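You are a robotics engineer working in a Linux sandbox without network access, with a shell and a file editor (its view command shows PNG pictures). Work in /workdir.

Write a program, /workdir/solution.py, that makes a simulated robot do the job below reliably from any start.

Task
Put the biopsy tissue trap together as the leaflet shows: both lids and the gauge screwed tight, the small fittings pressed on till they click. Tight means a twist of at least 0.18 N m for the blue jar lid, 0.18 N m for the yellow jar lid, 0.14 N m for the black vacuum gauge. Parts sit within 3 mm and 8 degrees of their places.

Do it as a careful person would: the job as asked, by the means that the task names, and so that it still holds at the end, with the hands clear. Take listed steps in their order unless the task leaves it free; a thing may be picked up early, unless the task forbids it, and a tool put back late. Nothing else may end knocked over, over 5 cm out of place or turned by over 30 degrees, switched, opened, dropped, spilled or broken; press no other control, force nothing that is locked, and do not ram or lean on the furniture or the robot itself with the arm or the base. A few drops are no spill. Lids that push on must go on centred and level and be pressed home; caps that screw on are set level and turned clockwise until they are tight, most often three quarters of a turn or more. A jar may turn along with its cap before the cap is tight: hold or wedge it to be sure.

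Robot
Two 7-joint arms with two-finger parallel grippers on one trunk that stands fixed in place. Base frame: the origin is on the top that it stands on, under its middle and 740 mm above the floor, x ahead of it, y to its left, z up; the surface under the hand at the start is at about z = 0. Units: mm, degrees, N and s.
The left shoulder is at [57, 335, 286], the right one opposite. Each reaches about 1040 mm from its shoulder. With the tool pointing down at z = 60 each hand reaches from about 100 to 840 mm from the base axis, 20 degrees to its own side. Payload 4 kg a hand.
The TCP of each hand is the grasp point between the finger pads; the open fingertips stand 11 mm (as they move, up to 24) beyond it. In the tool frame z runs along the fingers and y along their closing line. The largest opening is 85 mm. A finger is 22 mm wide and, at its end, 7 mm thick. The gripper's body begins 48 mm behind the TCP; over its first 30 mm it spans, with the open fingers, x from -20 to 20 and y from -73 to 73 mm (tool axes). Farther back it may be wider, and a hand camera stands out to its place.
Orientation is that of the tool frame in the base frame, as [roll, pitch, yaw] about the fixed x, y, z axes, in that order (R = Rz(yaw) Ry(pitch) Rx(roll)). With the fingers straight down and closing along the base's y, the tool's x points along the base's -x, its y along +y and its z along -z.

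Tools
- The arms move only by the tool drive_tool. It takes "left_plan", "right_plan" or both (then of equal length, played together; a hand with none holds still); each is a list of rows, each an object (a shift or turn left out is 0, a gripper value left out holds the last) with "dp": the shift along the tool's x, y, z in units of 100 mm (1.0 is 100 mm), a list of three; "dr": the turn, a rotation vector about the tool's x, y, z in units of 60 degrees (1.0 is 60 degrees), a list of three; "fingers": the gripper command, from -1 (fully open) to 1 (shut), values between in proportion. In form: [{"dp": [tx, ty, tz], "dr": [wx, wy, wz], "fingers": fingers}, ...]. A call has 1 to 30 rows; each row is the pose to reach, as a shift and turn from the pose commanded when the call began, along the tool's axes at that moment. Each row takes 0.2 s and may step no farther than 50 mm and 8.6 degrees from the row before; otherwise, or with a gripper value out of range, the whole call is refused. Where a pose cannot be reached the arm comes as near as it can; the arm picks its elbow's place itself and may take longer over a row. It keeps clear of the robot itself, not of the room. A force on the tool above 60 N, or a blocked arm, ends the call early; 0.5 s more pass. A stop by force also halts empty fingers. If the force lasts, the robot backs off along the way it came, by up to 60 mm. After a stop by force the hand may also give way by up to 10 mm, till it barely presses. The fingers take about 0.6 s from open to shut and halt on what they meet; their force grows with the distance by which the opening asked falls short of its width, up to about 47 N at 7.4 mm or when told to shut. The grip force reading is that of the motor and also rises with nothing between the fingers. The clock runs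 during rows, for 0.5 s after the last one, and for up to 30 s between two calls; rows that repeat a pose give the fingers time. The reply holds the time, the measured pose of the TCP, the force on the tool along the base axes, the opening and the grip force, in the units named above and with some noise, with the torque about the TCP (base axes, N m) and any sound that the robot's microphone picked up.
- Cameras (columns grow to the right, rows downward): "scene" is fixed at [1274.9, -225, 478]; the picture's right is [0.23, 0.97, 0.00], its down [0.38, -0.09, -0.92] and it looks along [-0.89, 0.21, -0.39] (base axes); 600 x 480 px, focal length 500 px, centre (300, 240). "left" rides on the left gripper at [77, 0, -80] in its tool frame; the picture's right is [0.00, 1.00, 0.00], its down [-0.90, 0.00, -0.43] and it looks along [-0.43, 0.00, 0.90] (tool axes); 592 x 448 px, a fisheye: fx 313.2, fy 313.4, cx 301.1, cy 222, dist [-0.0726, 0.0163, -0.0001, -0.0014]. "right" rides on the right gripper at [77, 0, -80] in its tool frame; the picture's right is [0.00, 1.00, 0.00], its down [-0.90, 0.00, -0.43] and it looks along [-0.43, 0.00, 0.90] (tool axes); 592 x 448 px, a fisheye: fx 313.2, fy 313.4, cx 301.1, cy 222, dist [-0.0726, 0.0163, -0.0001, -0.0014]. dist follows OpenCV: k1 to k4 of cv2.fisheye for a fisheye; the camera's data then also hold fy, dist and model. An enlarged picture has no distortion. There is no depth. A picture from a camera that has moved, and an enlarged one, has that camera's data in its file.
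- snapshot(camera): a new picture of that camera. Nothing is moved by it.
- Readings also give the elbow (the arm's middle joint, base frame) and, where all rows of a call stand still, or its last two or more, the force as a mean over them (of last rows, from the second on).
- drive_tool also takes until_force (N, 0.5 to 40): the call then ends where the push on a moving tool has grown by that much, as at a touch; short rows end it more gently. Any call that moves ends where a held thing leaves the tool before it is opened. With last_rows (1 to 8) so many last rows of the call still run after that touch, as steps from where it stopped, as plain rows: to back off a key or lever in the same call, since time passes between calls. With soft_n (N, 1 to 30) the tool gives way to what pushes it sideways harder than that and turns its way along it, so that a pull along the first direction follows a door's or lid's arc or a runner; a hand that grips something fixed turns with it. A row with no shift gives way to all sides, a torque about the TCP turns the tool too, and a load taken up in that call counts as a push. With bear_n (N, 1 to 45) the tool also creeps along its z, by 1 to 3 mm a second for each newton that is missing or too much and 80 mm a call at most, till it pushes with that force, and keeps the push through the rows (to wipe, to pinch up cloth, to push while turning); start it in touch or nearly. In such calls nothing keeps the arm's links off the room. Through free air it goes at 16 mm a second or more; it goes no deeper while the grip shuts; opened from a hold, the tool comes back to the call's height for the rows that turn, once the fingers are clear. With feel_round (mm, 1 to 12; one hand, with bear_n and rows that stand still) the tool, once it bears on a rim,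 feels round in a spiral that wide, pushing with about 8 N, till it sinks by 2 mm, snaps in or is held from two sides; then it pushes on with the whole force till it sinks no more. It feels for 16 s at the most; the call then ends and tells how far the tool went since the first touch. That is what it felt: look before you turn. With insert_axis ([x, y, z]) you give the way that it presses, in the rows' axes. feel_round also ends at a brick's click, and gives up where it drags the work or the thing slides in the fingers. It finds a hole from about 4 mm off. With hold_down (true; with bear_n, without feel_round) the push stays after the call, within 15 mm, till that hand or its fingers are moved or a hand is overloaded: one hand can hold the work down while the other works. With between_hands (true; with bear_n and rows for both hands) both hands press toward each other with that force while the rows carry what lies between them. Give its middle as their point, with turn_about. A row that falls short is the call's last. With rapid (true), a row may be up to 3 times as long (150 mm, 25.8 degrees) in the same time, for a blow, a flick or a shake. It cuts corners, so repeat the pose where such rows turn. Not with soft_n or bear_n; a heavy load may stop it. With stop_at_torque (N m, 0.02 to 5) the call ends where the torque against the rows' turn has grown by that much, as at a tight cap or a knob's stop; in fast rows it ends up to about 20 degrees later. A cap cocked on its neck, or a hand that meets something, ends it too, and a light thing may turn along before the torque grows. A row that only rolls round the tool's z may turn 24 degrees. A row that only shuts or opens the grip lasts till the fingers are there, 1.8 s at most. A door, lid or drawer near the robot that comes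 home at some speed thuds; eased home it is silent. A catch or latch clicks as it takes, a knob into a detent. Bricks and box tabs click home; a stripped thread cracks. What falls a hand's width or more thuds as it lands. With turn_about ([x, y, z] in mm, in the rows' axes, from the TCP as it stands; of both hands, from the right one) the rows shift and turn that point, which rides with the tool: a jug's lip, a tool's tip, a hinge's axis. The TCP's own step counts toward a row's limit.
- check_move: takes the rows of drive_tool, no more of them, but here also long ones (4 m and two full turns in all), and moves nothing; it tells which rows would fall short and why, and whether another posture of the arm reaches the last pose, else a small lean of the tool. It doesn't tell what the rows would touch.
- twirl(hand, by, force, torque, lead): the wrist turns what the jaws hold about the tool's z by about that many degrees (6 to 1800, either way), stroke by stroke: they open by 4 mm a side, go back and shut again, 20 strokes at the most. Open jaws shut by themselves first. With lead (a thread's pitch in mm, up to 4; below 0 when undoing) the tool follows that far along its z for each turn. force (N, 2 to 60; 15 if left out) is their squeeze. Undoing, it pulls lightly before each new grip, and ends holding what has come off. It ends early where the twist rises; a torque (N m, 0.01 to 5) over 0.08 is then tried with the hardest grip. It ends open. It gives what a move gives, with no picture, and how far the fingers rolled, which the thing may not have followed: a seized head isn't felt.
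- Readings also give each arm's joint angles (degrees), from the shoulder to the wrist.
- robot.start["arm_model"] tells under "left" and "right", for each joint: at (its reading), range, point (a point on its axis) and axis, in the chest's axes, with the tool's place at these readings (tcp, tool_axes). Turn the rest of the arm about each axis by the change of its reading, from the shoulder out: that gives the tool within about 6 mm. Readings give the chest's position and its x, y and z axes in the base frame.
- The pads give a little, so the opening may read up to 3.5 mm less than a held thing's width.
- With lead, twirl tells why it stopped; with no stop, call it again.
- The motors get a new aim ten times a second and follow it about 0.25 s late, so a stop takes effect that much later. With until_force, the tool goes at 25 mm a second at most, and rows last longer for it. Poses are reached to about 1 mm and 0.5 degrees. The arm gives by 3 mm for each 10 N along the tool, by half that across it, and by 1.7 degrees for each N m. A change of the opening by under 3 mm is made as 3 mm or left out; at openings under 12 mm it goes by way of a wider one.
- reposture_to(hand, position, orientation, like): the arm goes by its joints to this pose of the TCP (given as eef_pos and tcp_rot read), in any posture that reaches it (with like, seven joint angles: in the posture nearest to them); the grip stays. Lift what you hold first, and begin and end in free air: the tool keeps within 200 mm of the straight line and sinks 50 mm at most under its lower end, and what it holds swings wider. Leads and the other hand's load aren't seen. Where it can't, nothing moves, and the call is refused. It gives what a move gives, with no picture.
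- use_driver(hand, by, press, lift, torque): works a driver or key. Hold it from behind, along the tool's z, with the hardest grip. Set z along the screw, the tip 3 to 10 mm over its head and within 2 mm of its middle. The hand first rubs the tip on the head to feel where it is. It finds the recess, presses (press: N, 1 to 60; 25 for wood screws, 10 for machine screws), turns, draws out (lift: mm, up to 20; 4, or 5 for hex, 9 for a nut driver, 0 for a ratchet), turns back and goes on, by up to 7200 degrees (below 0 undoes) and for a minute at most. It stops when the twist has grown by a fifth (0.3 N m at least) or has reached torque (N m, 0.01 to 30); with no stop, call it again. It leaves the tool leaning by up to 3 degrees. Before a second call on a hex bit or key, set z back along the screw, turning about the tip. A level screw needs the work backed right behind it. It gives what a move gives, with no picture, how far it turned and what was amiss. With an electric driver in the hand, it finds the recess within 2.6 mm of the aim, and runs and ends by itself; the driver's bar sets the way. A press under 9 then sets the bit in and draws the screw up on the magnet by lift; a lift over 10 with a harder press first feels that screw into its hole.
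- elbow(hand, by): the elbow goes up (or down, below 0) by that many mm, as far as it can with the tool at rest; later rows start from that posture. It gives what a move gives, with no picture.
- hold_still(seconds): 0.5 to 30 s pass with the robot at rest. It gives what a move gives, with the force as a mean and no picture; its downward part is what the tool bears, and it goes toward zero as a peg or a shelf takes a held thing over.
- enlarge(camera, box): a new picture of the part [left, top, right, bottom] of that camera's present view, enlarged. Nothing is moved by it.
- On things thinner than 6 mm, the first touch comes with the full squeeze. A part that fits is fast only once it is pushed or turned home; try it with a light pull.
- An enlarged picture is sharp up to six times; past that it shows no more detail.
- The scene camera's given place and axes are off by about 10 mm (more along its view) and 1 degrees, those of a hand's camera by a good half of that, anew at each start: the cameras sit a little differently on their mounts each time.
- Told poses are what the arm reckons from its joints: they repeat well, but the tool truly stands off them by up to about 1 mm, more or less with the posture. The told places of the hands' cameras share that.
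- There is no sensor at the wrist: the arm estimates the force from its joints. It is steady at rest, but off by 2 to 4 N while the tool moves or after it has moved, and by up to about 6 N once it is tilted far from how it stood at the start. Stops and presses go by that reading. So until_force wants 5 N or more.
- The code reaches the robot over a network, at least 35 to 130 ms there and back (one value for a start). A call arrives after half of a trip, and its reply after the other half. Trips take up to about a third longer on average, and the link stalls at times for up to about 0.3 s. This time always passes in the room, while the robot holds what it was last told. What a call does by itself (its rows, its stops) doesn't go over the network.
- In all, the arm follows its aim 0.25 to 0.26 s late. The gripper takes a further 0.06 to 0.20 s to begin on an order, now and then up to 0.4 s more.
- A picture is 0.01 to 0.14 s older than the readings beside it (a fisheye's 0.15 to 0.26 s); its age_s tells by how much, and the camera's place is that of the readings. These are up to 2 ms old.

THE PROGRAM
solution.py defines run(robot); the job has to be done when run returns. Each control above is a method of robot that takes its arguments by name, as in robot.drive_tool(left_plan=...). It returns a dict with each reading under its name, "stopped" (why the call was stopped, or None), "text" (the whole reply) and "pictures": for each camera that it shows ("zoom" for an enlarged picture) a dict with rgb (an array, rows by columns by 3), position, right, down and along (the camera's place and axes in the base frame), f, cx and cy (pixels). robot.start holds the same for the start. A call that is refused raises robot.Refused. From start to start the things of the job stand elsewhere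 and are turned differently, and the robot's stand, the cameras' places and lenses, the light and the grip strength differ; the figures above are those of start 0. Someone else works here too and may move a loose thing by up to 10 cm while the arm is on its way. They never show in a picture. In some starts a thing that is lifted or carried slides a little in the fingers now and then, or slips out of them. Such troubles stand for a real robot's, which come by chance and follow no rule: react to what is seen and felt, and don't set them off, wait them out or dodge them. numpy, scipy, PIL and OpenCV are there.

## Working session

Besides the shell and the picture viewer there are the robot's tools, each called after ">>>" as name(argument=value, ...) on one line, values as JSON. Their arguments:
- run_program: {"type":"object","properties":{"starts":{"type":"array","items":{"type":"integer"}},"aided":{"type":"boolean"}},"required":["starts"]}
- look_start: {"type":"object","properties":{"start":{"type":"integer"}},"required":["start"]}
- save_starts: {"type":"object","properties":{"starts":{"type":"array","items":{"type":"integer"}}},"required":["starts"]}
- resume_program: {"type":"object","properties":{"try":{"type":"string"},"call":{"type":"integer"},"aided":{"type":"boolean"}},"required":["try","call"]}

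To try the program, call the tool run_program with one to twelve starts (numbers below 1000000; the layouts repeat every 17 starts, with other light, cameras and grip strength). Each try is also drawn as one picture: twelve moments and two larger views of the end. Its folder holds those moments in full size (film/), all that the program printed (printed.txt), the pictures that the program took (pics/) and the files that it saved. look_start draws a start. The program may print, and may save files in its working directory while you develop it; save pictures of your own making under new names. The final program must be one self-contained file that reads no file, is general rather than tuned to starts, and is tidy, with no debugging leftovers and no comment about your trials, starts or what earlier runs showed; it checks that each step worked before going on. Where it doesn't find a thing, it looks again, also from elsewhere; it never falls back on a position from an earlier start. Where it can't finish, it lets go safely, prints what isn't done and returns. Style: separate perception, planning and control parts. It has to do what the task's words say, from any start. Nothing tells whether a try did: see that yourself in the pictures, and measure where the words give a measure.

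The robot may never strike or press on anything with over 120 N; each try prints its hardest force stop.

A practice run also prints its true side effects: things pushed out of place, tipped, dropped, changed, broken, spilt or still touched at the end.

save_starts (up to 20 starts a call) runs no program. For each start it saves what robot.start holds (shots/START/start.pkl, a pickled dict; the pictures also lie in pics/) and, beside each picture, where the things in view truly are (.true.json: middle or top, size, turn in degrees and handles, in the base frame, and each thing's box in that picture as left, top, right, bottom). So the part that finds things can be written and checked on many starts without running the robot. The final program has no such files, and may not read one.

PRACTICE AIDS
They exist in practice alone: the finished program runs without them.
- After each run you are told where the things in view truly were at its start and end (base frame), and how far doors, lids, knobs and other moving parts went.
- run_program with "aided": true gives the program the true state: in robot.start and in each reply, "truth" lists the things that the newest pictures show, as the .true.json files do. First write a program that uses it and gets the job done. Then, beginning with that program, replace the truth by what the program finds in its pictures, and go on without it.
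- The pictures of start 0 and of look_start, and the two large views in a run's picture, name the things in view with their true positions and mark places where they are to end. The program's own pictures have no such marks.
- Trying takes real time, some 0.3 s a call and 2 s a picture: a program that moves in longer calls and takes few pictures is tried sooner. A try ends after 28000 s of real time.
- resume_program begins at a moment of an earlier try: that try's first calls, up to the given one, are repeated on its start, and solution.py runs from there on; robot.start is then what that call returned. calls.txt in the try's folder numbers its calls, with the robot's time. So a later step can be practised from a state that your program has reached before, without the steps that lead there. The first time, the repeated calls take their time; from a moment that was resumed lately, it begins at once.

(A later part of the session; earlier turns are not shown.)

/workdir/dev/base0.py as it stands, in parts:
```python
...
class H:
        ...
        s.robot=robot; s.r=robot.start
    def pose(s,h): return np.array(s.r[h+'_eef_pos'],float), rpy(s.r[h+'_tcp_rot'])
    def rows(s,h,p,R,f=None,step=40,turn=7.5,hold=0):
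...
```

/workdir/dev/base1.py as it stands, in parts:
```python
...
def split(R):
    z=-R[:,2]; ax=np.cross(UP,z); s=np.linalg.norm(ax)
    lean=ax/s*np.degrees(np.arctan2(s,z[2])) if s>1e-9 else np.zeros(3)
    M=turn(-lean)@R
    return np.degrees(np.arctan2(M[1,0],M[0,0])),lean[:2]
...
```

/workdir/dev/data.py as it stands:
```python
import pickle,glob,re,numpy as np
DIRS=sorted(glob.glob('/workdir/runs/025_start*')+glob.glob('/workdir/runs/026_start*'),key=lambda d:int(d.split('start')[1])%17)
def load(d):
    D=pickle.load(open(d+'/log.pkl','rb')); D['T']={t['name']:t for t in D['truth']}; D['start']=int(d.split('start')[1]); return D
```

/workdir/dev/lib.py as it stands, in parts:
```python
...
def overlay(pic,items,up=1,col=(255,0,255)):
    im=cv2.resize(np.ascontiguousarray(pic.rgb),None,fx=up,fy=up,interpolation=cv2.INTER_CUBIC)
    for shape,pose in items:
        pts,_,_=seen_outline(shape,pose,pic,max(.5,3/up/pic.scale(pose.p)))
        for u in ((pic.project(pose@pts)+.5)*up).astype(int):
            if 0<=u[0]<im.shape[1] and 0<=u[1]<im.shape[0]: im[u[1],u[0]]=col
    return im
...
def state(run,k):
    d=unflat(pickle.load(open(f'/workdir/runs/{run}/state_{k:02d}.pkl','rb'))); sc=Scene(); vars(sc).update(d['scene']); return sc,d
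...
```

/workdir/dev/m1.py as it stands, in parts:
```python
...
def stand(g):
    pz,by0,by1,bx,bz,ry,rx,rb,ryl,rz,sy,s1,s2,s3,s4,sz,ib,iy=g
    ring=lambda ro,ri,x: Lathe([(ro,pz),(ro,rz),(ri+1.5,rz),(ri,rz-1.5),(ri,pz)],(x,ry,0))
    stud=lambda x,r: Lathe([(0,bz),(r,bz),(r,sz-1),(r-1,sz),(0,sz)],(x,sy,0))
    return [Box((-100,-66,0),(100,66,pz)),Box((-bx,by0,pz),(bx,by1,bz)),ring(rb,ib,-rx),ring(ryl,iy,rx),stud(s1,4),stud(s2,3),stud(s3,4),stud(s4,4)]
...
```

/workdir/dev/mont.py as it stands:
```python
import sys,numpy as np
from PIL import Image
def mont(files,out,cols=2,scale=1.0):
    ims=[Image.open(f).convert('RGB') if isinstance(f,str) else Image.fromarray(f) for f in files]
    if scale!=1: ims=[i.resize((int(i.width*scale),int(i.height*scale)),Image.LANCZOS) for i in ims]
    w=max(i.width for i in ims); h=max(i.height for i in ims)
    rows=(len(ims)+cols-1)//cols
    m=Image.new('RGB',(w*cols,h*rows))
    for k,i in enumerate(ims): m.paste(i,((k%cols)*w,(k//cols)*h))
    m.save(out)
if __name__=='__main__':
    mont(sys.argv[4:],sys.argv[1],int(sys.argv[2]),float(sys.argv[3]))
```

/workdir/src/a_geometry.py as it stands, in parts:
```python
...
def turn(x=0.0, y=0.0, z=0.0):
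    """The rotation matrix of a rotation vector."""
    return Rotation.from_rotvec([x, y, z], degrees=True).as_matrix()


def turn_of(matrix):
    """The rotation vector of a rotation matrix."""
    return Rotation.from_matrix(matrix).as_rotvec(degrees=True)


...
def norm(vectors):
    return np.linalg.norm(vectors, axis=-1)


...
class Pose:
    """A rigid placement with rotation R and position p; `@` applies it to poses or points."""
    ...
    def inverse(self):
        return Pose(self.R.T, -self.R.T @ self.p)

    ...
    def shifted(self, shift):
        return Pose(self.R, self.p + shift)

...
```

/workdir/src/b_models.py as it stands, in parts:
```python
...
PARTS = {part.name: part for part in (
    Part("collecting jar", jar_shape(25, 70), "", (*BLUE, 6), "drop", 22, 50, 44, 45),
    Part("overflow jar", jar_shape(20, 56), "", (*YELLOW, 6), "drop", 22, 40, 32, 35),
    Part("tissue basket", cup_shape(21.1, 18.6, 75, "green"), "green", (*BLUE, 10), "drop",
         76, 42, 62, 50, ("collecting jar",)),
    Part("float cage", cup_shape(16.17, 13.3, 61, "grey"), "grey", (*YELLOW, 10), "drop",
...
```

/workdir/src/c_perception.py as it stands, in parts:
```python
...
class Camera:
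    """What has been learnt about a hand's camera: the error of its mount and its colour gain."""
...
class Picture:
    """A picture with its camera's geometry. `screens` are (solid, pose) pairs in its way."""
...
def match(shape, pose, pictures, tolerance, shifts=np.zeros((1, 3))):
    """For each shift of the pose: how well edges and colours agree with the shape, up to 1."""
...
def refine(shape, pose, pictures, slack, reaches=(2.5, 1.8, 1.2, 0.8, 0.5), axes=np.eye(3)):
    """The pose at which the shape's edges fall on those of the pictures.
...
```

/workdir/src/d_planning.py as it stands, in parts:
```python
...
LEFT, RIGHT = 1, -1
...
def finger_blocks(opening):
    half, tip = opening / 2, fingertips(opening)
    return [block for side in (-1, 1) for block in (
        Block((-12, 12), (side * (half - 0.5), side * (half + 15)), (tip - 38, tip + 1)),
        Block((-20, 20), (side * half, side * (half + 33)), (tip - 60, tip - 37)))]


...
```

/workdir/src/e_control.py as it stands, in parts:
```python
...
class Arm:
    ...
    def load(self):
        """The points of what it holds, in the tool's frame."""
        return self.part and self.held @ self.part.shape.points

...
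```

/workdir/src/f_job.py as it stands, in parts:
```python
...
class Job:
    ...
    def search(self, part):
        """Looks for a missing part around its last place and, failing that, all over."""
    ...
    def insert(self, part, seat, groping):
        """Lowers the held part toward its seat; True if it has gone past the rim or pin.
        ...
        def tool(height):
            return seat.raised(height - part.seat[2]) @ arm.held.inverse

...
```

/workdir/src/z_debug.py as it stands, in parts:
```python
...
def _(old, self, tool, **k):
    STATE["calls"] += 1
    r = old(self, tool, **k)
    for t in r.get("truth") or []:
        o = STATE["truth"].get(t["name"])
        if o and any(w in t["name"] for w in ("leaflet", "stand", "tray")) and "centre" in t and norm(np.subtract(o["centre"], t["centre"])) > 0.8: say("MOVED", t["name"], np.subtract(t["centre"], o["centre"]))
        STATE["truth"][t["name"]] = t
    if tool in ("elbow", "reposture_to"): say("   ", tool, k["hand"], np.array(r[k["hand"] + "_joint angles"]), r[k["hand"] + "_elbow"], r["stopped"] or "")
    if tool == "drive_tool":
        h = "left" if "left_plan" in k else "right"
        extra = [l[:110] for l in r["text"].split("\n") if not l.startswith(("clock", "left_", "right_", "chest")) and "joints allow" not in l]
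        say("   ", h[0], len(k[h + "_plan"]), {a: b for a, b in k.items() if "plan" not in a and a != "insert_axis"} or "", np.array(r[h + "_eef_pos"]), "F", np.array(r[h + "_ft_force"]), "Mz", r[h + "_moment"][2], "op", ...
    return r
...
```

View /tmp/a.png

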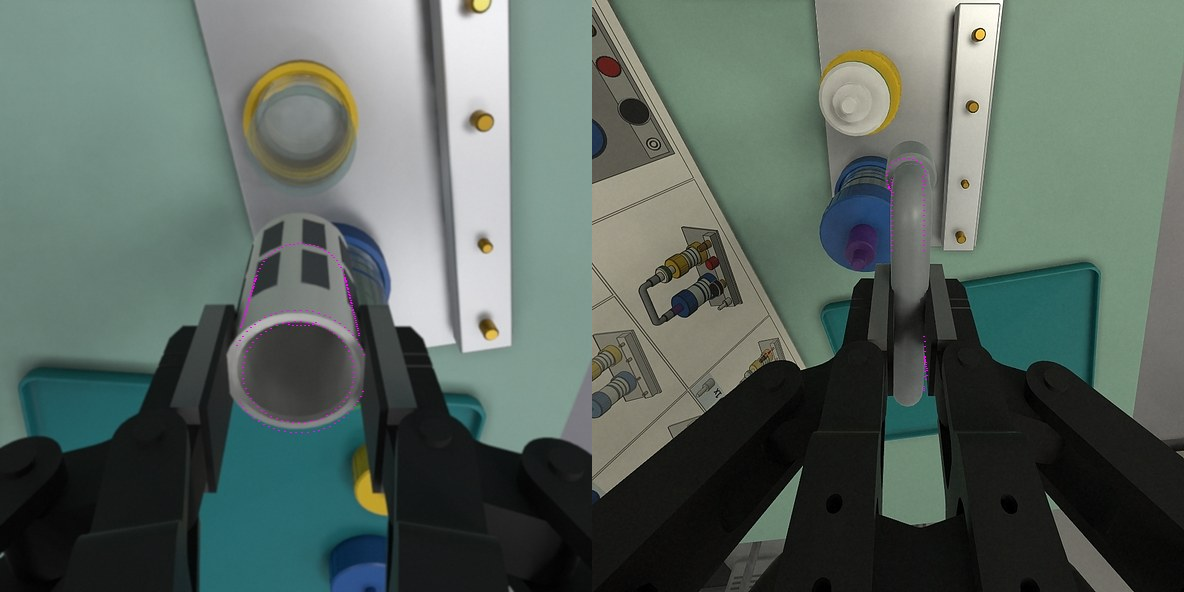

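```bash
cd /workdir && cat /tmp/r3.py; cat dev/lib.py; ls runs/037_start67/pics | sed -n 1,6p; cat runs/037_start67/pics/$(ls runs/037_start67/pics | grep zoom.json | tail -1); head -c 600 runs/037_start67/calls.txt; ls runs | wc -l; du -sh runs
```

```text
import sys,re,os; sys.path.insert(0,'/workdir/dev')
from lib import *
def zooms(run):
    calls=[int(l.split()[0]) for l in open(f'/workdir/runs/{run}/calls.txt') if 'enlarge' in l]
    files=sorted(glob.glob(f'/workdir/runs/{run}/pics/*_zoom.json'),key=lambda f:int(os.path.basename(f).split('_')[0]))
    return dict(zip(calls,files))
if __name__=='__main__':
  for run in sys.argv[1:]:
    Z=zooms(run); k=-1; side=LEFT; out=[]; seen=set()
    for l in open(f'/workdir/runs/{run}/log.txt'):
        if '=====' in l:
            name=re.search(r'===== (.*) real',l)[1]; k=list(PARTS).index(name); sc,d=state(run,k); part=PARTS[name]; n=0
        m=re.match(r'\[\d+ \d+\]     ([lr]) ',l)
        if m: side=LEFT if m[1]=='l' else RIGHT
        m=re.match(r'\[(\d+) \d+\] check_part (.*) (True|False) (\S+) moved.*tilt (\S+)/(\S+)',l)
        if m and name in sc.loose and n<2:
            q=json.load(open(Z[int(m[1])])); q['rgb']=cv2.imread(Z[int(m[1])][:-4]+'png')[...,::-1].copy(); cam=Camera(); vars(cam).update(d['cams'][side]); pic=Picture(q,cam,sc.screens())
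            ok=sc.check_part(part,pic,n==0); pose=sc.loose[name]; s=match(part.shape,pose,[pic],1)[0]; sp=spill(part,pose,pic) if part.colour else 0
            bad=abs(pose.tilt-float(m[6]))>12 or not ok
            out.append(f"{name.split()[-1][:4]} {s:.2f}"+(f"/{sp:.2f}" if sp>.02 else '')+(f' BAD@{m[1]} {ok} {pose.tilt:.0f}/{m[6]}' if bad else '')); n+=1
    print(run,*out,sep=' | ',flush=True)
import glob,sys,time,pickle,json
sys.path.insert(0,'/workdir/dev')
for f in sorted(glob.glob('/workdir/src/[a-y]_*.py')): exec(compile(open(f).read(),f,'exec'))
from data import DIRS,load
from mont import mont
np.set_printoptions(precision=2,suppress=True,linewidth=200)
def overlay(pic,items,up=1,col=(255,0,255)):
    im=cv2.resize(np.ascontiguousarray(pic.rgb),None,fx=up,fy=up,interpolation=cv2.INTER_CUBIC)
    for shape,pose in items:
        pts,_,_=seen_outline(shape,pose,pic,max(.5,3/up/pic.scale(pose.p)))
        for u in ((pic.project(pose@pts)+.5)*up).astype(int):
            if 0<=u[0]<im.shape[1] and 0<=u[1]<im.shape[0]: im[u[1],u[0]]=col
    return im
def truth_of(T,name):
    c=[t for n,t in T.items() if all(w in n for w in name.split()) and not(name=='float' and 'cage' in n)]
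    return c[0] if c else None
def survey(d):
    """pictures of a logged survey, mounts fitted to the true stand"""
    D=load(d); cams={h:Camera() for h in('left','right')}
    P=[Picture(l['pic'],cams[l['hand']]) for l in D['log']]
    for p in P:
        if p.bend is not None: p.screens.append((Block((-500,500),(12,500),(50,60)),p.told))
    t=D['T']['trap stand']; R=turn(z=t['yaw']); S=Pose(R,[*t['centre'][:2],0])
    for h,c in cams.items():
        Q=[p for p in P if p.camera is c and p.bend is None]; c.balance(Q); Q=in_view(STAND,S,Q)
        calibrate(c,Q,S,.01)
        D['q'+h]=match(STAND,S,Q,1)[0]
    return D,P,S,cams
def scene_of(start):
    d=pickle.load(open(f'/workdir/dev/scenes/scene{start}.pkl','rb')); sc=Scene(); sc.table=d['table']; sc.heap=d['heap']
    sc.trays=[Pose(*t) for t in d['trays']]; sc.stand=Pose(*d['stand']); sc.leaflet=Pose(*d['leaflet']); sc.loose={n:Pose(*q) for n,q in d['loose'].items()}
    return sc
STARTS=[int(d.split('start')[1]) for d in DIRS]
def plot_scene(sc,out,centre=None,half=450,extra=(),size=800):
    im=np.full((size,size,3),255,np.uint8); c=np.array([420,0.]) if centre is None else np.array(centre[:2]); k=size/2/half
    uv=lambda P: np.c_[size/2-(P[:,1]-c[1])*k,size/2-(P[:,0]-c[0])*k].astype(int)
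    for u in uv(Plan.cells[~sc.table.ravel()]): cv2.circle(im,tuple(map(int,u)),1,(220,220,220),-1)
    P=sc.points(); P=P[np.argsort(P[:,2])]; col=cv2.applyColorMap(np.uint8(np.clip(P[:,2]/100,0,1)*255)[:,None],cv2.COLORMAP_JET)[:,0]
    for u,q in zip(uv(P),col): cv2.circle(im,tuple(map(int,u)),1,tuple(map(int,q)),-1)
    for sp in extra:
        for u,r in zip(uv(sp[:,:3]),sp[:,3]): cv2.circle(im,tuple(map(int,u)),int(r*k),(0,0,0),1)
    cv2.imwrite(out,im)
def unflat(x):
    if isinstance(x, tuple) and len(x) == 3 and isinstance(x[0], str) and x[0] == "Pose": return Pose(x[1], x[2])
    if isinstance(x, dict): return {k: unflat(v) for k, v in x.items()}
    if isinstance(x, list): return [unflat(v) for v in x]
    return x
def state(run,k):
    d=unflat(pickle.load(open(f'/workdir/runs/{run}/state_{k:02d}.pkl','rb'))); sc=Scene(); vars(sc).update(d['scene']); return sc,d
def replay(run,count=10):
    """the first `count` panoramas of a run, by side"""
    import os
    files=sorted(glob.glob(f'/workdir/runs/{run}/pics/*.json'),key=lambda f:int(os.path.basename(f).split('_')[0]))
    files=[f for f in files if not os.path.basename(f).startswith('000') and 'true' not in f]
    cams={LEFT:Camera(),RIGHT:Camera()}; views={LEFT:[],RIGHT:[]}; pend=[]; n=0
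    def rd(f):
        d=json.load(open(f)); d['rgb']=cv2.imread(f[:-4]+'png')[...,::-1].copy(); return d
    for f in files:
        if 'zoom' in f: pend.append(f); continue
        if 'scene' in f or len(pend)<2: pend=[]; continue
        side=LEFT if 'left' in os.path.basename(f) else RIGHT; d=rd(f); told=Picture(d,Camera()).told
        tool=told@Pose(np.transpose([[0,1,0],[-.903,0,-.43],[-.43,0,.903]]),CAMERA_AT).inverse
        own=[(b,tool) for b in finger_blocks(85)]
        views[side]+=[Picture(x,cams[side],own) for x in [d]+[rd(g) for g in pend[-2:]]]; pend=[]; n+=1
        if n==count: break
    for s in cams: cams[s].balance(sharp(views[s]))
    return views,cams
000_left.json
000_left.png
000_right.json
000_right.png
000_scene.json
000_scene.png
{"position": [300.0, 58.9, 470.6], "right": [0.0009, -1.0, -0.0018], "down": [-0.9634, -0.0013, 0.268], "along": [-0.268, 0.0014, -0.9634], "f": 479.9, "cx": 1.7, "cy": 505.1, "age_s": 0.26}1 1.5 s drive_tool
2 2.7 s drive_tool
3 12.1 s reposture_to
4 19.1 s reposture_to
5 20.9 s drive_tool
6 21.1 s enlarge
7 21.2 s enlarge
8 21.3 s snapshot
9 26.2 s drive_tool
10 26.3 s enlarge
11 26.4 s enlarge
12 26.5 s snapshot
13 29.6 s drive_tool
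14 29.7 s enlarge
15 29.8 s enlarge
16 30.0 s snapshot
17 33.2 s drive_tool
18 33.3 s enlarge
19 33.4 s enlarge
20 33.5 s snapshot
21 36.8 s drive_tool
22 36.9 s enlarge
23 37.0 s enlarge
24 37.2 s snapshot
25 41.4 s drive_tool
26 43.2 s drive_tool
27 43.3 s enlarge
28 43.5 s enlarge
29 43.6 s snapshot
30 48.4 s drive_tool
31 48.5 s enlarge
32 48.786
4.3G	runs
```

```bash
cd /workdir && grep -H "] held " runs/0[23]*/log.txt | wc -l; grep -H "] held " runs/0[23]*/log.txt | python3 -c "
import sys,re,numpy as np
for l in sys.stdin:
    v=[np.array(x.split(),float) for x in re.findall(r'\[([-0-9. ]+)\]',l)]
    if len(v)<5: continue
    mv,rot,err=v[2],v[3],v[4]
    if np.linalg.norm(mv)>2.5 or np.linalg.norm(rot)>2.5 or np.linalg.norm(err)>2.2: print(l.strip().replace('runs/','').replace('/log.txt',''))
"
```

```text
442
028_start20:[185 314] held float cage 0.64 foot [-1.6 -0.6 73.3] moved [-0.4 -0.5  0.3] rot [-0.2 -0.8 -0. ] err [0.9 0.2 2.1] tilt 0.8/1
028_start20:[207 349] held float cage 0.58 foot [-0.5 -0.6 72.8] moved [-0.4 -0.5  0. ] rot [-0.1 -0.1 -0. ] err [0.4 0.4 2.3] tilt 0.2/1
028_start20:[259 421] held float cage 0.62 foot [-1.2 -0.1 72.6] moved [-1.  -0.2  0.4] rot [-0.1 -1.3 -0. ] err [0.5 0.5 2.4] tilt 1.3/0
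028_start20:[303 482] held float cage 0.67 foot [-2.8 -0.2 74.8] moved [-1.9 -0.1  1.7] rot [-0.1 -2.6 -0. ] err [ 0.3 -0.5  1. ] tilt 2.8/2
029_start0:[82 184] held collecting jar 0.59 foot [ 1.1  0.2 70.9] moved [1.  0.2 5.9] rot [ 0.1 -0.3  0. ] err [0.4 0.2 0.6] tilt 0.1/1
029_start0:[161 306] held float cage 0.73 foot [-3.4  0.1 67.6] moved [-3.4  0.  -3.9] rot [ 0.1 -3.8 -0. ] err [ 1.5 -1.2 -0.2] tilt 3.9/1
029_start2:[81 177] held collecting jar 0.61 foot [ 1.2  0.5 69.4] moved [1.  0.6 4.9] rot [ 0.  -0.3  0. ] err [-0.8  0.1  0.6] tilt 0.3/0
029_start2:[272 476] held yellow lid 0.86 foot [ 0.6  0.8 27. ] moved [ 0.9  0.9 -1.1] rot [ 0.  -0.5 -0. ] err [-1.2 -1.4  1.4] tilt 0.5/0
029_start28:[277 476] held yellow lid 0.79 foot [ 0.6 -0.5 26.1] moved [ 0.6 -0.5 -1.3] rot [-0.  -0.7 -0. ] err [-0.2  1.6  1.5] tilt 0.6/0
029_start28:[290 489] held yellow lid 0.82 foot [ 0.9 -0.8 25.7] moved [ 0.2 -0.3 -0.5] rot [ 0. -0.  0.] err [0.4 1.9 1.5] tilt 0.6/0
034_start37:[881 1512] held silencer 0.81 foot [-7.6 -0.2 27.9] moved [ 0.4 -0.2 -2.6] rot [ 0.6 -5.7 -0. ] err [0.9 0.2 1.8] tilt 5.8/6
034_start45:[192 344] held float cage 0.69 foot [-1.  -0.6 71.6] moved [-1.1 -0.7 -0.2] rot [-0.1 -0.5 -0. ] err [-1.5 -1.6 -0.4] tilt 0.6/0
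034_start45:[454 880] held check valve 0.65 foot [-8.2 -0.3 37.5] moved [-1.3 -0.3  7.1] rot [0.3 5.4 0. ] err [-2.   0.1 -6.8] tilt 5.4/3
034_start45:[742 1342] held regulator knob 0.74 foot [ 0.4 -1.1 28.7] moved [ 0.6  0.2 -0.1] rot [ 0.2  0.  -0. ] err [-0.8 -2.1 -0.7] tilt 0.6/1
035_start51:[487 869] held air filter 0.65 foot [  0.3 -23.5  13.7] moved [ 0.1 -0.  -0.8] rot [ 1.7 12.7  0.2] err [0.6 1.2 0.9] tilt 91.7/92
035_start51:[532 949] held air filter 0.19 foot [-8.4  0.1 46.9] moved [-8.1 -0.1 12.2] rot [ -0.1 -13.1   0. ] err [-126.  -131.3  121. ] tilt 13.3/90
035_start52:[514 920] held air filter 0.74 foot [-13.7  -0.1  29.7] moved [ 0.6 -0.1  0. ] rot [ 0.1 -0.1  0. ] err [-2.4  0.7  0.5] tilt 0.2/0
035_start53:[502 919] held link pipe 0.51 foot [-1.8 -5.6 49.1] moved [-1.5 -0.  -0.2] rot [0.  0.2 0.1] err [-0.8  0.4 -5.4] tilt 0.3/1
037_start60:[102 214] held collecting jar 0.57 foot [ 0.  -0.4 71.3] moved [ 0.7 -0.4  6. ] rot [-0.1 -0.  -0. ] err [ 0.5 -0.2  0.9] tilt 0.2/0
037_start60:[511 939] held check valve 0.37 foot [-2.1  0.  31.2] moved [-2.  -0.  -0.3] rot [0.  0.3 0. ] err [ 1.3  0.9 -2.6] tilt 0.5/0
037_start60:[553 1015] held air filter 0.37 foot [-15.    0.1  30. ] moved [0.8 0.  1.8] rot [0.1 3.7 0. ] err [-1.4  1.5 -0.6] tilt 3.7/1
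037_start62:[601 1119] held link pipe 0.80 foot [-5.5 -0.1 50.1] moved [-0.5 -0.2 -0.1] rot [ 0.1 -3.1  0.1] err [ 0.1  0.4 -0.1] tilt 3.1/1
037_start63:[601 1110] held link pipe 0.52 foot [-11.9  -0.2  58.4] moved [-11.7  -0.2   8. ] rot [ -0.4 -23.9   0.1] err [ -1.1  -3.1 -10.2] tilt 24.0/1
037_start63:[884 1576] held silencer 0.60 foot [-3.6 13.8 16.8] moved [ 1.4 -0.1 -1.2] rot [ 0.4 -6.5 -0. ] err [0.1 0.1 0.8] tilt 95.7/96
037_start64:[525 942] held check valve 0.79 foot [-0.2  0.2 30.9] moved [-0.2  0.2 -0.3] rot [-0.  0. -0.] err [-0.4  2.2  0.3] tilt 0.1/0
037_start64:[588 1038] held link pipe 0.68 foot [-0.7  0.1 52.6] moved [-0.8  0.1  2.3] rot [ 0.3 -1.3 -0.7] err [ 0.6  0.9 -2.6] tilt 1.4/2
037_start64:[750 1292] held hose barb 0.54 foot [ 1.4  0.  27.6] moved [ 0.8  0.1 -0.1] rot [0.  0.1 0. ] err [0.1 2.2 0.3] tilt 0.4/0
037_start66:[155 299] held tissue basket 0.56 foot [-1.5 -0.2 84. ] moved [-0.9 -0.4 -0.1] rot [ 0. -1.  0.] err [ 0.5  1.2 -2.3] tilt 1.0/1
037_start66:[464 874] held check valve 0.85 foot [-6.2 -0.3 29.2] moved [ 0.1 -0.2 -2.1] rot [ 0.  -3.5  0. ] err [ 0.9 -0.1  1.2] tilt 3.8/4
037_start66:[606 1116] held link pipe 0.24 foot [-5.4  0.3 60.2] moved [-11.    0.2  10.6] rot [ 0.  -9.9  0. ] err [  5.7 -14.4 -30.7] tilt 10.4/77
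037_start67:[186 343] held float cage 0.65 foot [-15.3  -0.4  72. ] moved [-14.6  -0.4   0.7] rot [  0.1 -10.3  -0. ] err [ 6.7 -6.5 -3.6] tilt 10.2/0
037_start68:[171 341] held tissue basket 0.58 foot [-2.1  0.4 84.4] moved [-2.2  0.4 -0.1] rot [-0.1 -1.3 -0. ] err [ 0.4 -0.2 -3.2] tilt 1.1/0
037_start68:[206 395] held float cage 0.64 foot [-2.4 -0.1 71.1] moved [-1.9 -0.1 -0.4] rot [-0.2 -0.9 -0. ] err [ 0.8 -1.2 -2.2] tilt 0.8/1
037_start68:[532 1030] held check valve 0.69 foot [-0.3  0.1 34.4] moved [-0.4  0.1  3.2] rot [-0.2  1.9 -0. ] err [-0.9 -0.9 -0.1] tilt 2.0/1
037_start68:[634 1202] held link pipe 0.54 foot [-15.   -0.3  54.9] moved [-14.2  -0.2   4.7] rot [ -0.  -23.8  -0.4] err [  2.6  -4.4 -15.1] tilt 23.7/2
```

```bash
cd /workdir && cat > dev/heldset.py <<'E'
"""collects (part, tool, held, picture, true centre, true tilt) from logged runs"""
import sys,re,os; sys.path.insert(0,'/workdir/dev')
from lib import *
def zooms(run):
    calls=[int(l.split()[0]) for l in open(f'/workdir/runs/{run}/calls.txt') if 'enlarge' in l]
    files=sorted(glob.glob(f'/workdir/runs/{run}/pics/*_zoom.json'),key=lambda f:int(os.path.basename(f).split('_')[0]))
    return dict(zip(calls,files))
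def rd(f):
    q=json.load(open(f)); q['rgb']=cv2.imread(f[:-4]+'png')[...,::-1].copy(); return q
def cases(run):
    if not os.path.exists(f'/workdir/runs/{run}/state_00.pkl'): return
    Z=zooms(run); side=LEFT; op=85
    for l in open(f'/workdir/runs/{run}/log.txt'):
        if '=====' in l:
            name=re.search(r'===== (.*) real',l)[1]; k=list(PARTS).index(name); sc,d=state(run,k); part=PARTS[name]
        m=re.match(r'\[\d+ \d+\]     ([lr]) .* op (\S+)',l)
        if m: side=LEFT if m[1]=='l' else RIGHT; op=float(m[2])
        m=re.match(r'\[(\d+) \d+\] held (.*) (\S+) foot \[(.*)\] moved \[(.*)\] rot \[(.*)\] err \[(.*)\] tilt (\S+)/(\S+)',l)
        if not m: continue
        n=int(m[1]); z=max(c for c in Z if c<=n); foot,mv,rot,err=[np.array(m[i].split(),float) for i in (4,5,6,7)]
        if float(m[8])>40 or np.abs(err).max()>25: continue
        h='left' if side==LEFT else 'right'; st=d['start']
        t0=Pose(Rotation.from_euler('xyz',st[h+'_tcp_rot'],degrees=True).as_matrix(),st[h+'_eef_pos'])
        lens_at=t0.inverse@Picture(st['pictures'][h],Camera()).told
        q=json.load(open(Z[z])); q['rgb']=np.zeros((2,2,3)); tool=Picture(q,Camera()).told@lens_at.inverse
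        R=np.eye(3)
        if not part.round:
            R=sc.stand.R@turn(z=90)
        held=Pose(tool.R.T@R,foot-mv); new=Pose(turn(*rot)@held.R,foot)
        true=(tool@new)@(0,0,part.shape.height/2)-err
        yield dict(run=run,call=n,part=part.name,tool=(tool.R,tool.p),held=(held.R,held.p),file=Z[z],cam=(d['cams'][side]['mount'].R,d['cams'][side]['mount'].p,d['cams'][side]['gain']),op=op,true=true,tilt=float(m[9]),score=float(m[3]),err=err)
def build(c):
    cam=Camera(); cam.mount=Pose(*c['cam'][:2]); cam.gain=c['cam'][2]; tool=Pose(*c['tool'])
    return PARTS[c['part']],tool,Pose(*c['held']),Picture(rd(c['file']),cam,[(b,tool) for b in finger_blocks(c['op'])])
if __name__=='__main__':
    C=[]
    for r in sorted(os.listdir('/workdir/runs')):
        if r[:3]>='028':
            try: C+=list(cases(r))
            except Exception as e: print(r,'skip',repr(e))
    pickle.dump(C,open('/workdir/dev/heldset.pkl','wb')); print(len(C))
    for c in C:
        part=PARTS[c['part']]; tool=Pose(*c['tool']); d=tool.inverse@c['true']-Pose(*c['held'])@(0,0,part.shape.height/2)
        if norm(d[[0,2]])>2.0 or c['tilt']>2: print(c['run'],c['call'],c['part'],'true slide',d.round(1),'tilt',c['tilt'],'op',c['op'],'err',c['err'])
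E
python3 dev/heldset.py
```

```text
412
028_start20 185 float cage true slide [-0.8 -0.2  2.4] tilt 1.0 op 32.3 err [0.9 0.2 2.1]
028_start20 207 float cage true slide [-0.8 -0.2  2.3] tilt 1.0 op 31.3 err [0.4 0.4 2.3]
028_start20 237 float cage true slide [-0.8 -0.7  2.6] tilt 1.0 op 32.3 err [0.6 0.  2.1]
028_start20 259 float cage true slide [-0.8  0.3  2.8] tilt 0.0 op 32.0 err [0.5 0.5 2.4]
028_start20 281 float cage true slide [-0.5 -0.2  2.3] tilt 1.0 op 32.3 err [-0.9 -0.2  0.6]
028_start20 303 float cage true slide [-0.5 -0.7  2.7] tilt 2.0 op 31.6 err [ 0.3 -0.5  1. ]
028_start26 177 float cage true slide [-0.5 -0.2  2.6] tilt 1.0 op 32.4 err [-0.2  0.2  1.7]
029_start0 82 collecting jar true slide [ 1.2 -0.2  6.5] tilt 1.0 op 48.3 err [0.4 0.2 0.6]
029_start0 161 float cage true slide [ 0.5 -0.5 -4. ] tilt 1.0 op 31.3 err [ 1.5 -1.2 -0.2]
029_start2 81 collecting jar true slide [1.7 0.  5.5] tilt 0.0 op 48.4 err [-0.8  0.1  0.6]
034_start37 881 silencer true slide [0.4 0.1 0.4] tilt 6.0 op 17.7 err [0.9 0.2 1.8]
034_start45 454 check valve true slide [ 1.2 -0.8 -0.1] tilt 3.0 op 18.0 err [-2.   0.1 -6.8]
034_start45 742 regulator knob true slide [ 2.2  1.8 -0.8] tilt 1.0 op 25.8 err [-0.8 -2.1 -0.7]
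034_start45 802 silencer true slide [ 1.7  0.5 -1.9] tilt 1.0 op 17.7 err [-0.8 -0.7 -1.9]
035_start52 204 float true slide [-2.3  0.  -0.1] tilt 0.0 op 24.0 err [-0.4  1.5 -0.4]
035_start52 514 air filter true slide [-1.4  0.3 -1.4] tilt 0.0 op 35.6 err [-2.4  0.7  0.5]
035_start53 502 link pipe true slide [-0.8  0.5 -5.6] tilt 1.0 op 11.6 err [-0.8  0.4 -5.4]
037_start59 892 silencer true slide [1.3 0.6 1.6] tilt 0.0 op 17.6 err [-1.2  0.3  0.9]
037_start60 102 collecting jar true slide [ 0.2 -0.2  6.9] tilt 0.0 op 48.4 err [ 0.5 -0.2  0.9]
037_start60 511 check valve true slide [-0.5  0.1 -2.9] tilt 0.0 op 17.9 err [ 1.3  0.9 -2.6]
037_start61 208 float true slide [ 0.1 -0.4  2.5] tilt 1.0 op 23.6 err [ 0.1 -0.5  2.1]
037_start64 502 check valve true slide [-2.2 -0.1 -0.1] tilt 0.0 op 17.6 err [0.4 1.4 1.2]
037_start64 525 check valve true slide [-2.4  0.2  0. ] tilt 0.0 op 18.1 err [-0.4  2.2  0.3]
037_start66 155 tissue basket true slide [-1.3 -1.1 -2.4] tilt 1.0 op 40.7 err [ 0.5  1.2 -2.3]
037_start66 464 check valve true slide [ 0.4  0.4 -0. ] tilt 4.0 op 17.7 err [ 0.9 -0.1  1.2]
037_start67 186 float cage true slide [ 0.2  0.3 -2.3] tilt 0.0 op 31.2 err [ 6.7 -6.5 -3.6]
037_start68 171 tissue basket true slide [-1.   0.1 -3.3] tilt 0.0 op 40.9 err [ 0.4 -0.2 -3.2]
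037_start68 206 float cage true slide [-0.   0.3 -2.6] tilt 1.0 op 31.1 err [ 0.8 -1.2 -2.2]
037_start68 532 check valve true slide [-0.6  1.3  3.1] tilt 1.0 op 17.6 err [-0.9 -0.9 -0.1]
037_start68 575 air filter true slide [1.7 0.2 1.6] tilt 1.0 op 35.3 err [-0.7 -0.3  0.5]
037_start68 634 link pipe true slide [-0.8  0.1 -8.5] tilt 2.0 op 11.5 err [  2.6  -4.4 -15.1]
```

```bash
cd /workdir && nproc && cat > /tmp/fh.py <<'E'
import sys; sys.path.insert(0,'/workdir/dev')
from heldset import *
C=pickle.load(open('/workdir/dev/heldset.pkl','rb'))
want=[('037_start67',186),('037_start68',634),('037_start63',601),('035_start53',502),('034_start45',454),('037_start60',511),('029_start0',161),('037_start68',171),('028_start20',185),('037_start64',588),('037_start60',553)]
ims=[]
for c in C:
    if (c['run'],c['call']) not in want: continue
    part,tool,held,pic=build(c); mid=np.array([0,0,part.shape.height/2]); p0=tool@held
    tp=p0.shifted(c['true']-p0@mid)
    print(c['run'],c['call'],part.name,'true slide',(tool.R.T@(tp.p-p0.p)).round(1))
    for dz in range(-12,13,3):
        g=p0.shifted(dz*tool.axis); q=refine(part.shape,g,[pic],[1.2,.4,2,.3,1.5,.01 if part.round else .5],axes=tool.R)
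        print('   ',dz,f"{match(part.shape,g,[pic],1.0)[0]:.2f} -> {match(part.shape,q,[pic],.4)[0]:.2f}",(tool.R.T@(q@mid-p0@mid)).round(1),turn_of(tool.R.T@q.R@p0.R.T@tool.R).round(1)[1],end=' |' if dz%6 else '\n')
    ims.append(overlay(pic,[(part.shape,tp)]))
for i,im in enumerate(ims): cv2.imwrite(f'/tmp/fh_{i:02d}.png',im[...,::-1])
E
python3 /tmp/fh.py; python3 dev/mont.py /tmp/a.png 4 0.75 /tmp/fh_*.png
```

```text
2
028_start20 185 float cage true slide [-0.8 -0.2  2.4]
    -12 0.18 -> 0.17 [  1.5  -0.2 -13.1] -0.3
    -9 0.22 -> 0.23 [ 1.2 -0.3 -9.7] 0.7 |    -6 0.30 -> 0.24 [ 0.5 -0.1 -6.7] -0.1
    -3 0.46 -> 0.44 [ 0.7 -0.2 -3. ] 0.9 |    0 0.72 -> 0.64 [ 0.1 -0.4  0.6] -0.6
    3 0.59 -> 0.59 [ 0.8 -0.3  1.3] 1.1 |    6 0.44 -> 0.44 [ 1.  -0.3  4.2] 0.8
    9 0.33 -> 0.38 [ 0.9 -0.3  5.8] 0.3 |    12 0.36 -> 0.35 [ 0.9 -0.3 11.2] -0.3
029_start0 161 float cage true slide [ 0.5 -0.5 -4. ]
    -12 0.14 -> 0.24 [-0.7 -0.4 -9.8] -0.4
    -9 0.23 -> 0.44 [-0.8 -0.4 -6.2] -1.5 |    -6 0.43 -> 0.46 [-0.5 -0.5 -6.3] -0.9
    -3 0.78 -> 0.72 [ 0.4  0.  -3.3] 0.3 |    0 0.57 -> 0.61 [-1.4 -0.3  1.2] 1.6
    3 0.40 -> 0.48 [-0.9 -0.4  0.9] -1.2 |    6 0.35 -> 0.39 [-0.8 -0.4  6.8] -1.9
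    9 0.34 -> 0.31 [0.6 0.  8.7] -0.3 |    12 0.30 -> 0.33 [ 0.4  0.1 10. ] 0.5
034_start45 454 check valve true slide [ 1.2 -0.8 -0.1]
    -12 0.02 -> 0.05 [ -0.5  -0.3 -11.9] -1.3
    -9 0.06 -> 0.04 [-0.2  0.1 -8.9] -0.7 |    -6 0.12 -> 0.26 [ 0.5 -0.3 -3.9] -1.2
    -3 0.16 -> 0.49 [ 2.  -0.8 -2.6] 4.3 |    0 0.51 -> 0.60 [ 0.7 -0.4 -0.1] 2.7
    3 0.50 -> 0.66 [-2.  -0.1  5.1] 4.6 |    6 0.32 -> 0.56 [-1.2 -0.2  4.6] 2.8
    9 0.14 -> 0.21 [-0.5 -0.2  6.8] -3.5 |    12 0.08 -> 0.05 [ 0.4 -0.2 11.6] 0.0
035_start53 502 link pipe true slide [-0.8  0.5 -5.6]
    -12 0.40 -> 0.47 [ 0.6 -0.2 -8.6] -0.3
    -9 0.41 -> 0.59 [ 0.3 -0.2 -7. ] -0.4 |    -6 0.49 -> 0.66 [-0.1 -0.2 -5.2] 0.0
    -3 0.47 -> 0.66 [-0.2 -0.2 -4.5] -0.1 |    0 0.42 -> 0.63 [-0.6 -0.2 -2.8] 0.4
    3 0.30 -> 0.30 [-0.2 -0.1  2.3] 0.3 |    6 0.36 -> 0.29 [ 0.1 -0.4  5.1] 0.1
    9 0.30 -> 0.28 [0.3 0.1 8.8] -0.0 |    12 0.26 -> 0.26 [-0.   0.3 11.8] 0.2
037_start60 511 check valve true slide [-0.5  0.1 -2.9]
    -12 0.03 -> 0.08 [  0.1  -0.1 -10.9] 0.4
    -9 0.11 -> 0.27 [ 1.4 -0.2 -7.6] 2.1 |    -6 0.33 -> 0.67 [-0.3 -0.  -3.6] 0.2
    -3 0.38 -> 0.68 [-0.4 -0.  -3.5] 0.2 |    0 0.06 -> 0.16 [-1. -0. -0.] -2.0
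    3 0.03 -> 0.09 [ 0.2 -0.1  3.9] -0.1 |    6 -0.00 -> 0.10 [-0.1 -0.1  5.3] -0.3
    9 0.01 -> 0.05 [-0.2 -0.2  8.9] 0.3 |    12 0.05 -> 0.08 [ 0.6 -0.  13.1] 0.1
037_start60 553 air filter true slide [-0.9 -0.3 -1.3]
    -12 0.15 -> 0.12 [ -0.2   0.2 -12.9] -0.0
    -9 0.10 -> 0.26 [ 2.2  0.1 -7.6] 1.1 |    -6 0.29 -> 0.75 [-0.9 -0.2 -2.2] -0.3
    -3 0.69 -> 0.77 [-0.8 -0.2 -2.3] -0.7 |    0 0.36 -> 0.43 [-1.7 -0.5  1.4] 3.3
    3 0.19 -> 0.42 [-1.9 -0.7  1.8] 1.5 |    6 0.22 -> 0.14 [ 0.3 -0.   5.4] -1.1
    9 0.18 -> 0.15 [-0.1 -0.1  9. ] 0.7 |    12 0.11 -> 0.12 [-0.2  0.3 13.3] 1.3
037_start63 601 link pipe true slide [-0.4  0.4 -0.4]
    -12 0.28 -> 0.30 [ -0.8  -0.5 -11.2] -0.7
    -9 0.26 -> 0.45 [-1.4 -0.5 -8.3] -0.6 |    -6 0.37 -> 0.37 [ 0.7  0.2 -5. ] -0.4
    -3 0.39 -> 0.43 [ 0.2 -0.2 -2.5] -0.4 |    0 0.49 -> 0.51 [-0.4 -0.2  0.4] -0.1
    3 0.43 -> 0.48 [-0.8 -0.2  3. ] 0.1 |    6 0.40 -> 0.49 [-1.2 -0.2  5. ] 0.3
    9 0.36 -> 0.28 [ 0.6 -0.   9.3] -0.1 |    12 0.37 -> 0.32 [ 0.3  0.  12.2] 0.0
037_start64 588 link pipe true slide [-1.4  0.1 -0.3]
    -12 0.33 -> 0.36 [ -1.1   0.4 -11.6] -0.6
    -9 0.29 -> 0.50 [ 1.4 -0.2 -7.7] -0.6 |    -6 0.36 -> 0.55 [ 0.7 -0.3 -4.7] -0.4
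    -3 0.45 -> 0.59 [ 0.1 -0.  -2.4] -0.4 |    0 0.57 -> 0.59 [-0.5  0.2 -0.1] -0.4
    3 0.50 -> 0.63 [-0.8  0.3  1.7] 0.3 |    6 0.50 -> 0.49 [0.5 0.1 5.9] 0.1
    9 0.49 -> 0.44 [-0.3  0.   9.1] 0.1 |    12 0.47 -> 0.42 [-0.8  0.  11.5] 0.2
037_start67 186 float cage true slide [ 0.2  0.3 -2.3]
    -12 0.13 -> 0.13 [  0.4  -0.2 -12.5] 0.0
    -9 0.23 -> 0.28 [ 0.7 -0.1 -8.6] -1.1 |    -6 0.43 -> 0.40 [ 0.3 -0.2 -5.7] -0.5
    -3 0.61 -> 0.67 [ 0.3 -0.3 -2.5] -0.7 |    0 0.58 -> 0.63 [-0.3 -0.4 -0.9] -0.8
    3 0.42 -> 0.42 [-0.1 -0.3  1.8] -1.3 |    6 0.28 -> 0.44 [-0.6 -0.4  2.3] -1.6
    9 0.30 -> 0.28 [ 0.2 -0.2  9.6] -0.8 |    12 0.29 -> 0.25 [ 0.2 -0.2 11.9] 0.3
037_start68 171 tissue basket true slide [-1.   0.1 -3.3]
    -12 0.18 -> 0.23 [ -0.4  -0.4 -11.2] -0.4
    -9 0.33 -> 0.53 [-0.8 -0.3 -6.1] 0.4 |    -6 0.58 -> 0.79 [-1.  -0.3 -3.8] -0.5
    -3 0.71 -> 0.77 [-1.4 -0.2 -2.7] -0.5 |    0 0.47 -> 0.56 [-1.7  0.2 -0.3] -1.2
    3 0.34 -> 0.38 [-1.3  0.   2.8] -3.6 |    6 0.36 -> 0.33 [-0.2 -0.2  6. ] -1.3
    9 0.34 -> 0.33 [-1.2  0.1 10. ] 0.2 |    12 0.29 -> 0.30 [-1.1  0.1 12.7] -0.9
037_start68 634 link pipe true slide [-0.8  0.1 -8.5]
    -12 0.51 -> 0.56 [ -0.3  -0.4 -11. ] 0.3
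    -9 0.51 -> 0.60 [-0.7 -0.4 -9.2] 0.4 |    -6 0.45 -> 0.58 [-1.3 -0.2 -6.9] 0.7
    -3 0.40 -> 0.42 [-0.8  0.  -3.4] -0.1 |    0 0.40 -> 0.33 [-0.7  0.1 -0.5] -0.3
    3 0.26 -> 0.19 [-0.   0.1  3. ] -0.1 |    6 0.22 -> 0.21 [-0.6  0.2  5.8] -0.1
    9 0.19 -> 0.18 [-1.1  0.1  8.4] 0.1 |    12 0.20 -> 0.22 [ 0.2 -0.3 12.2] -0.2
```

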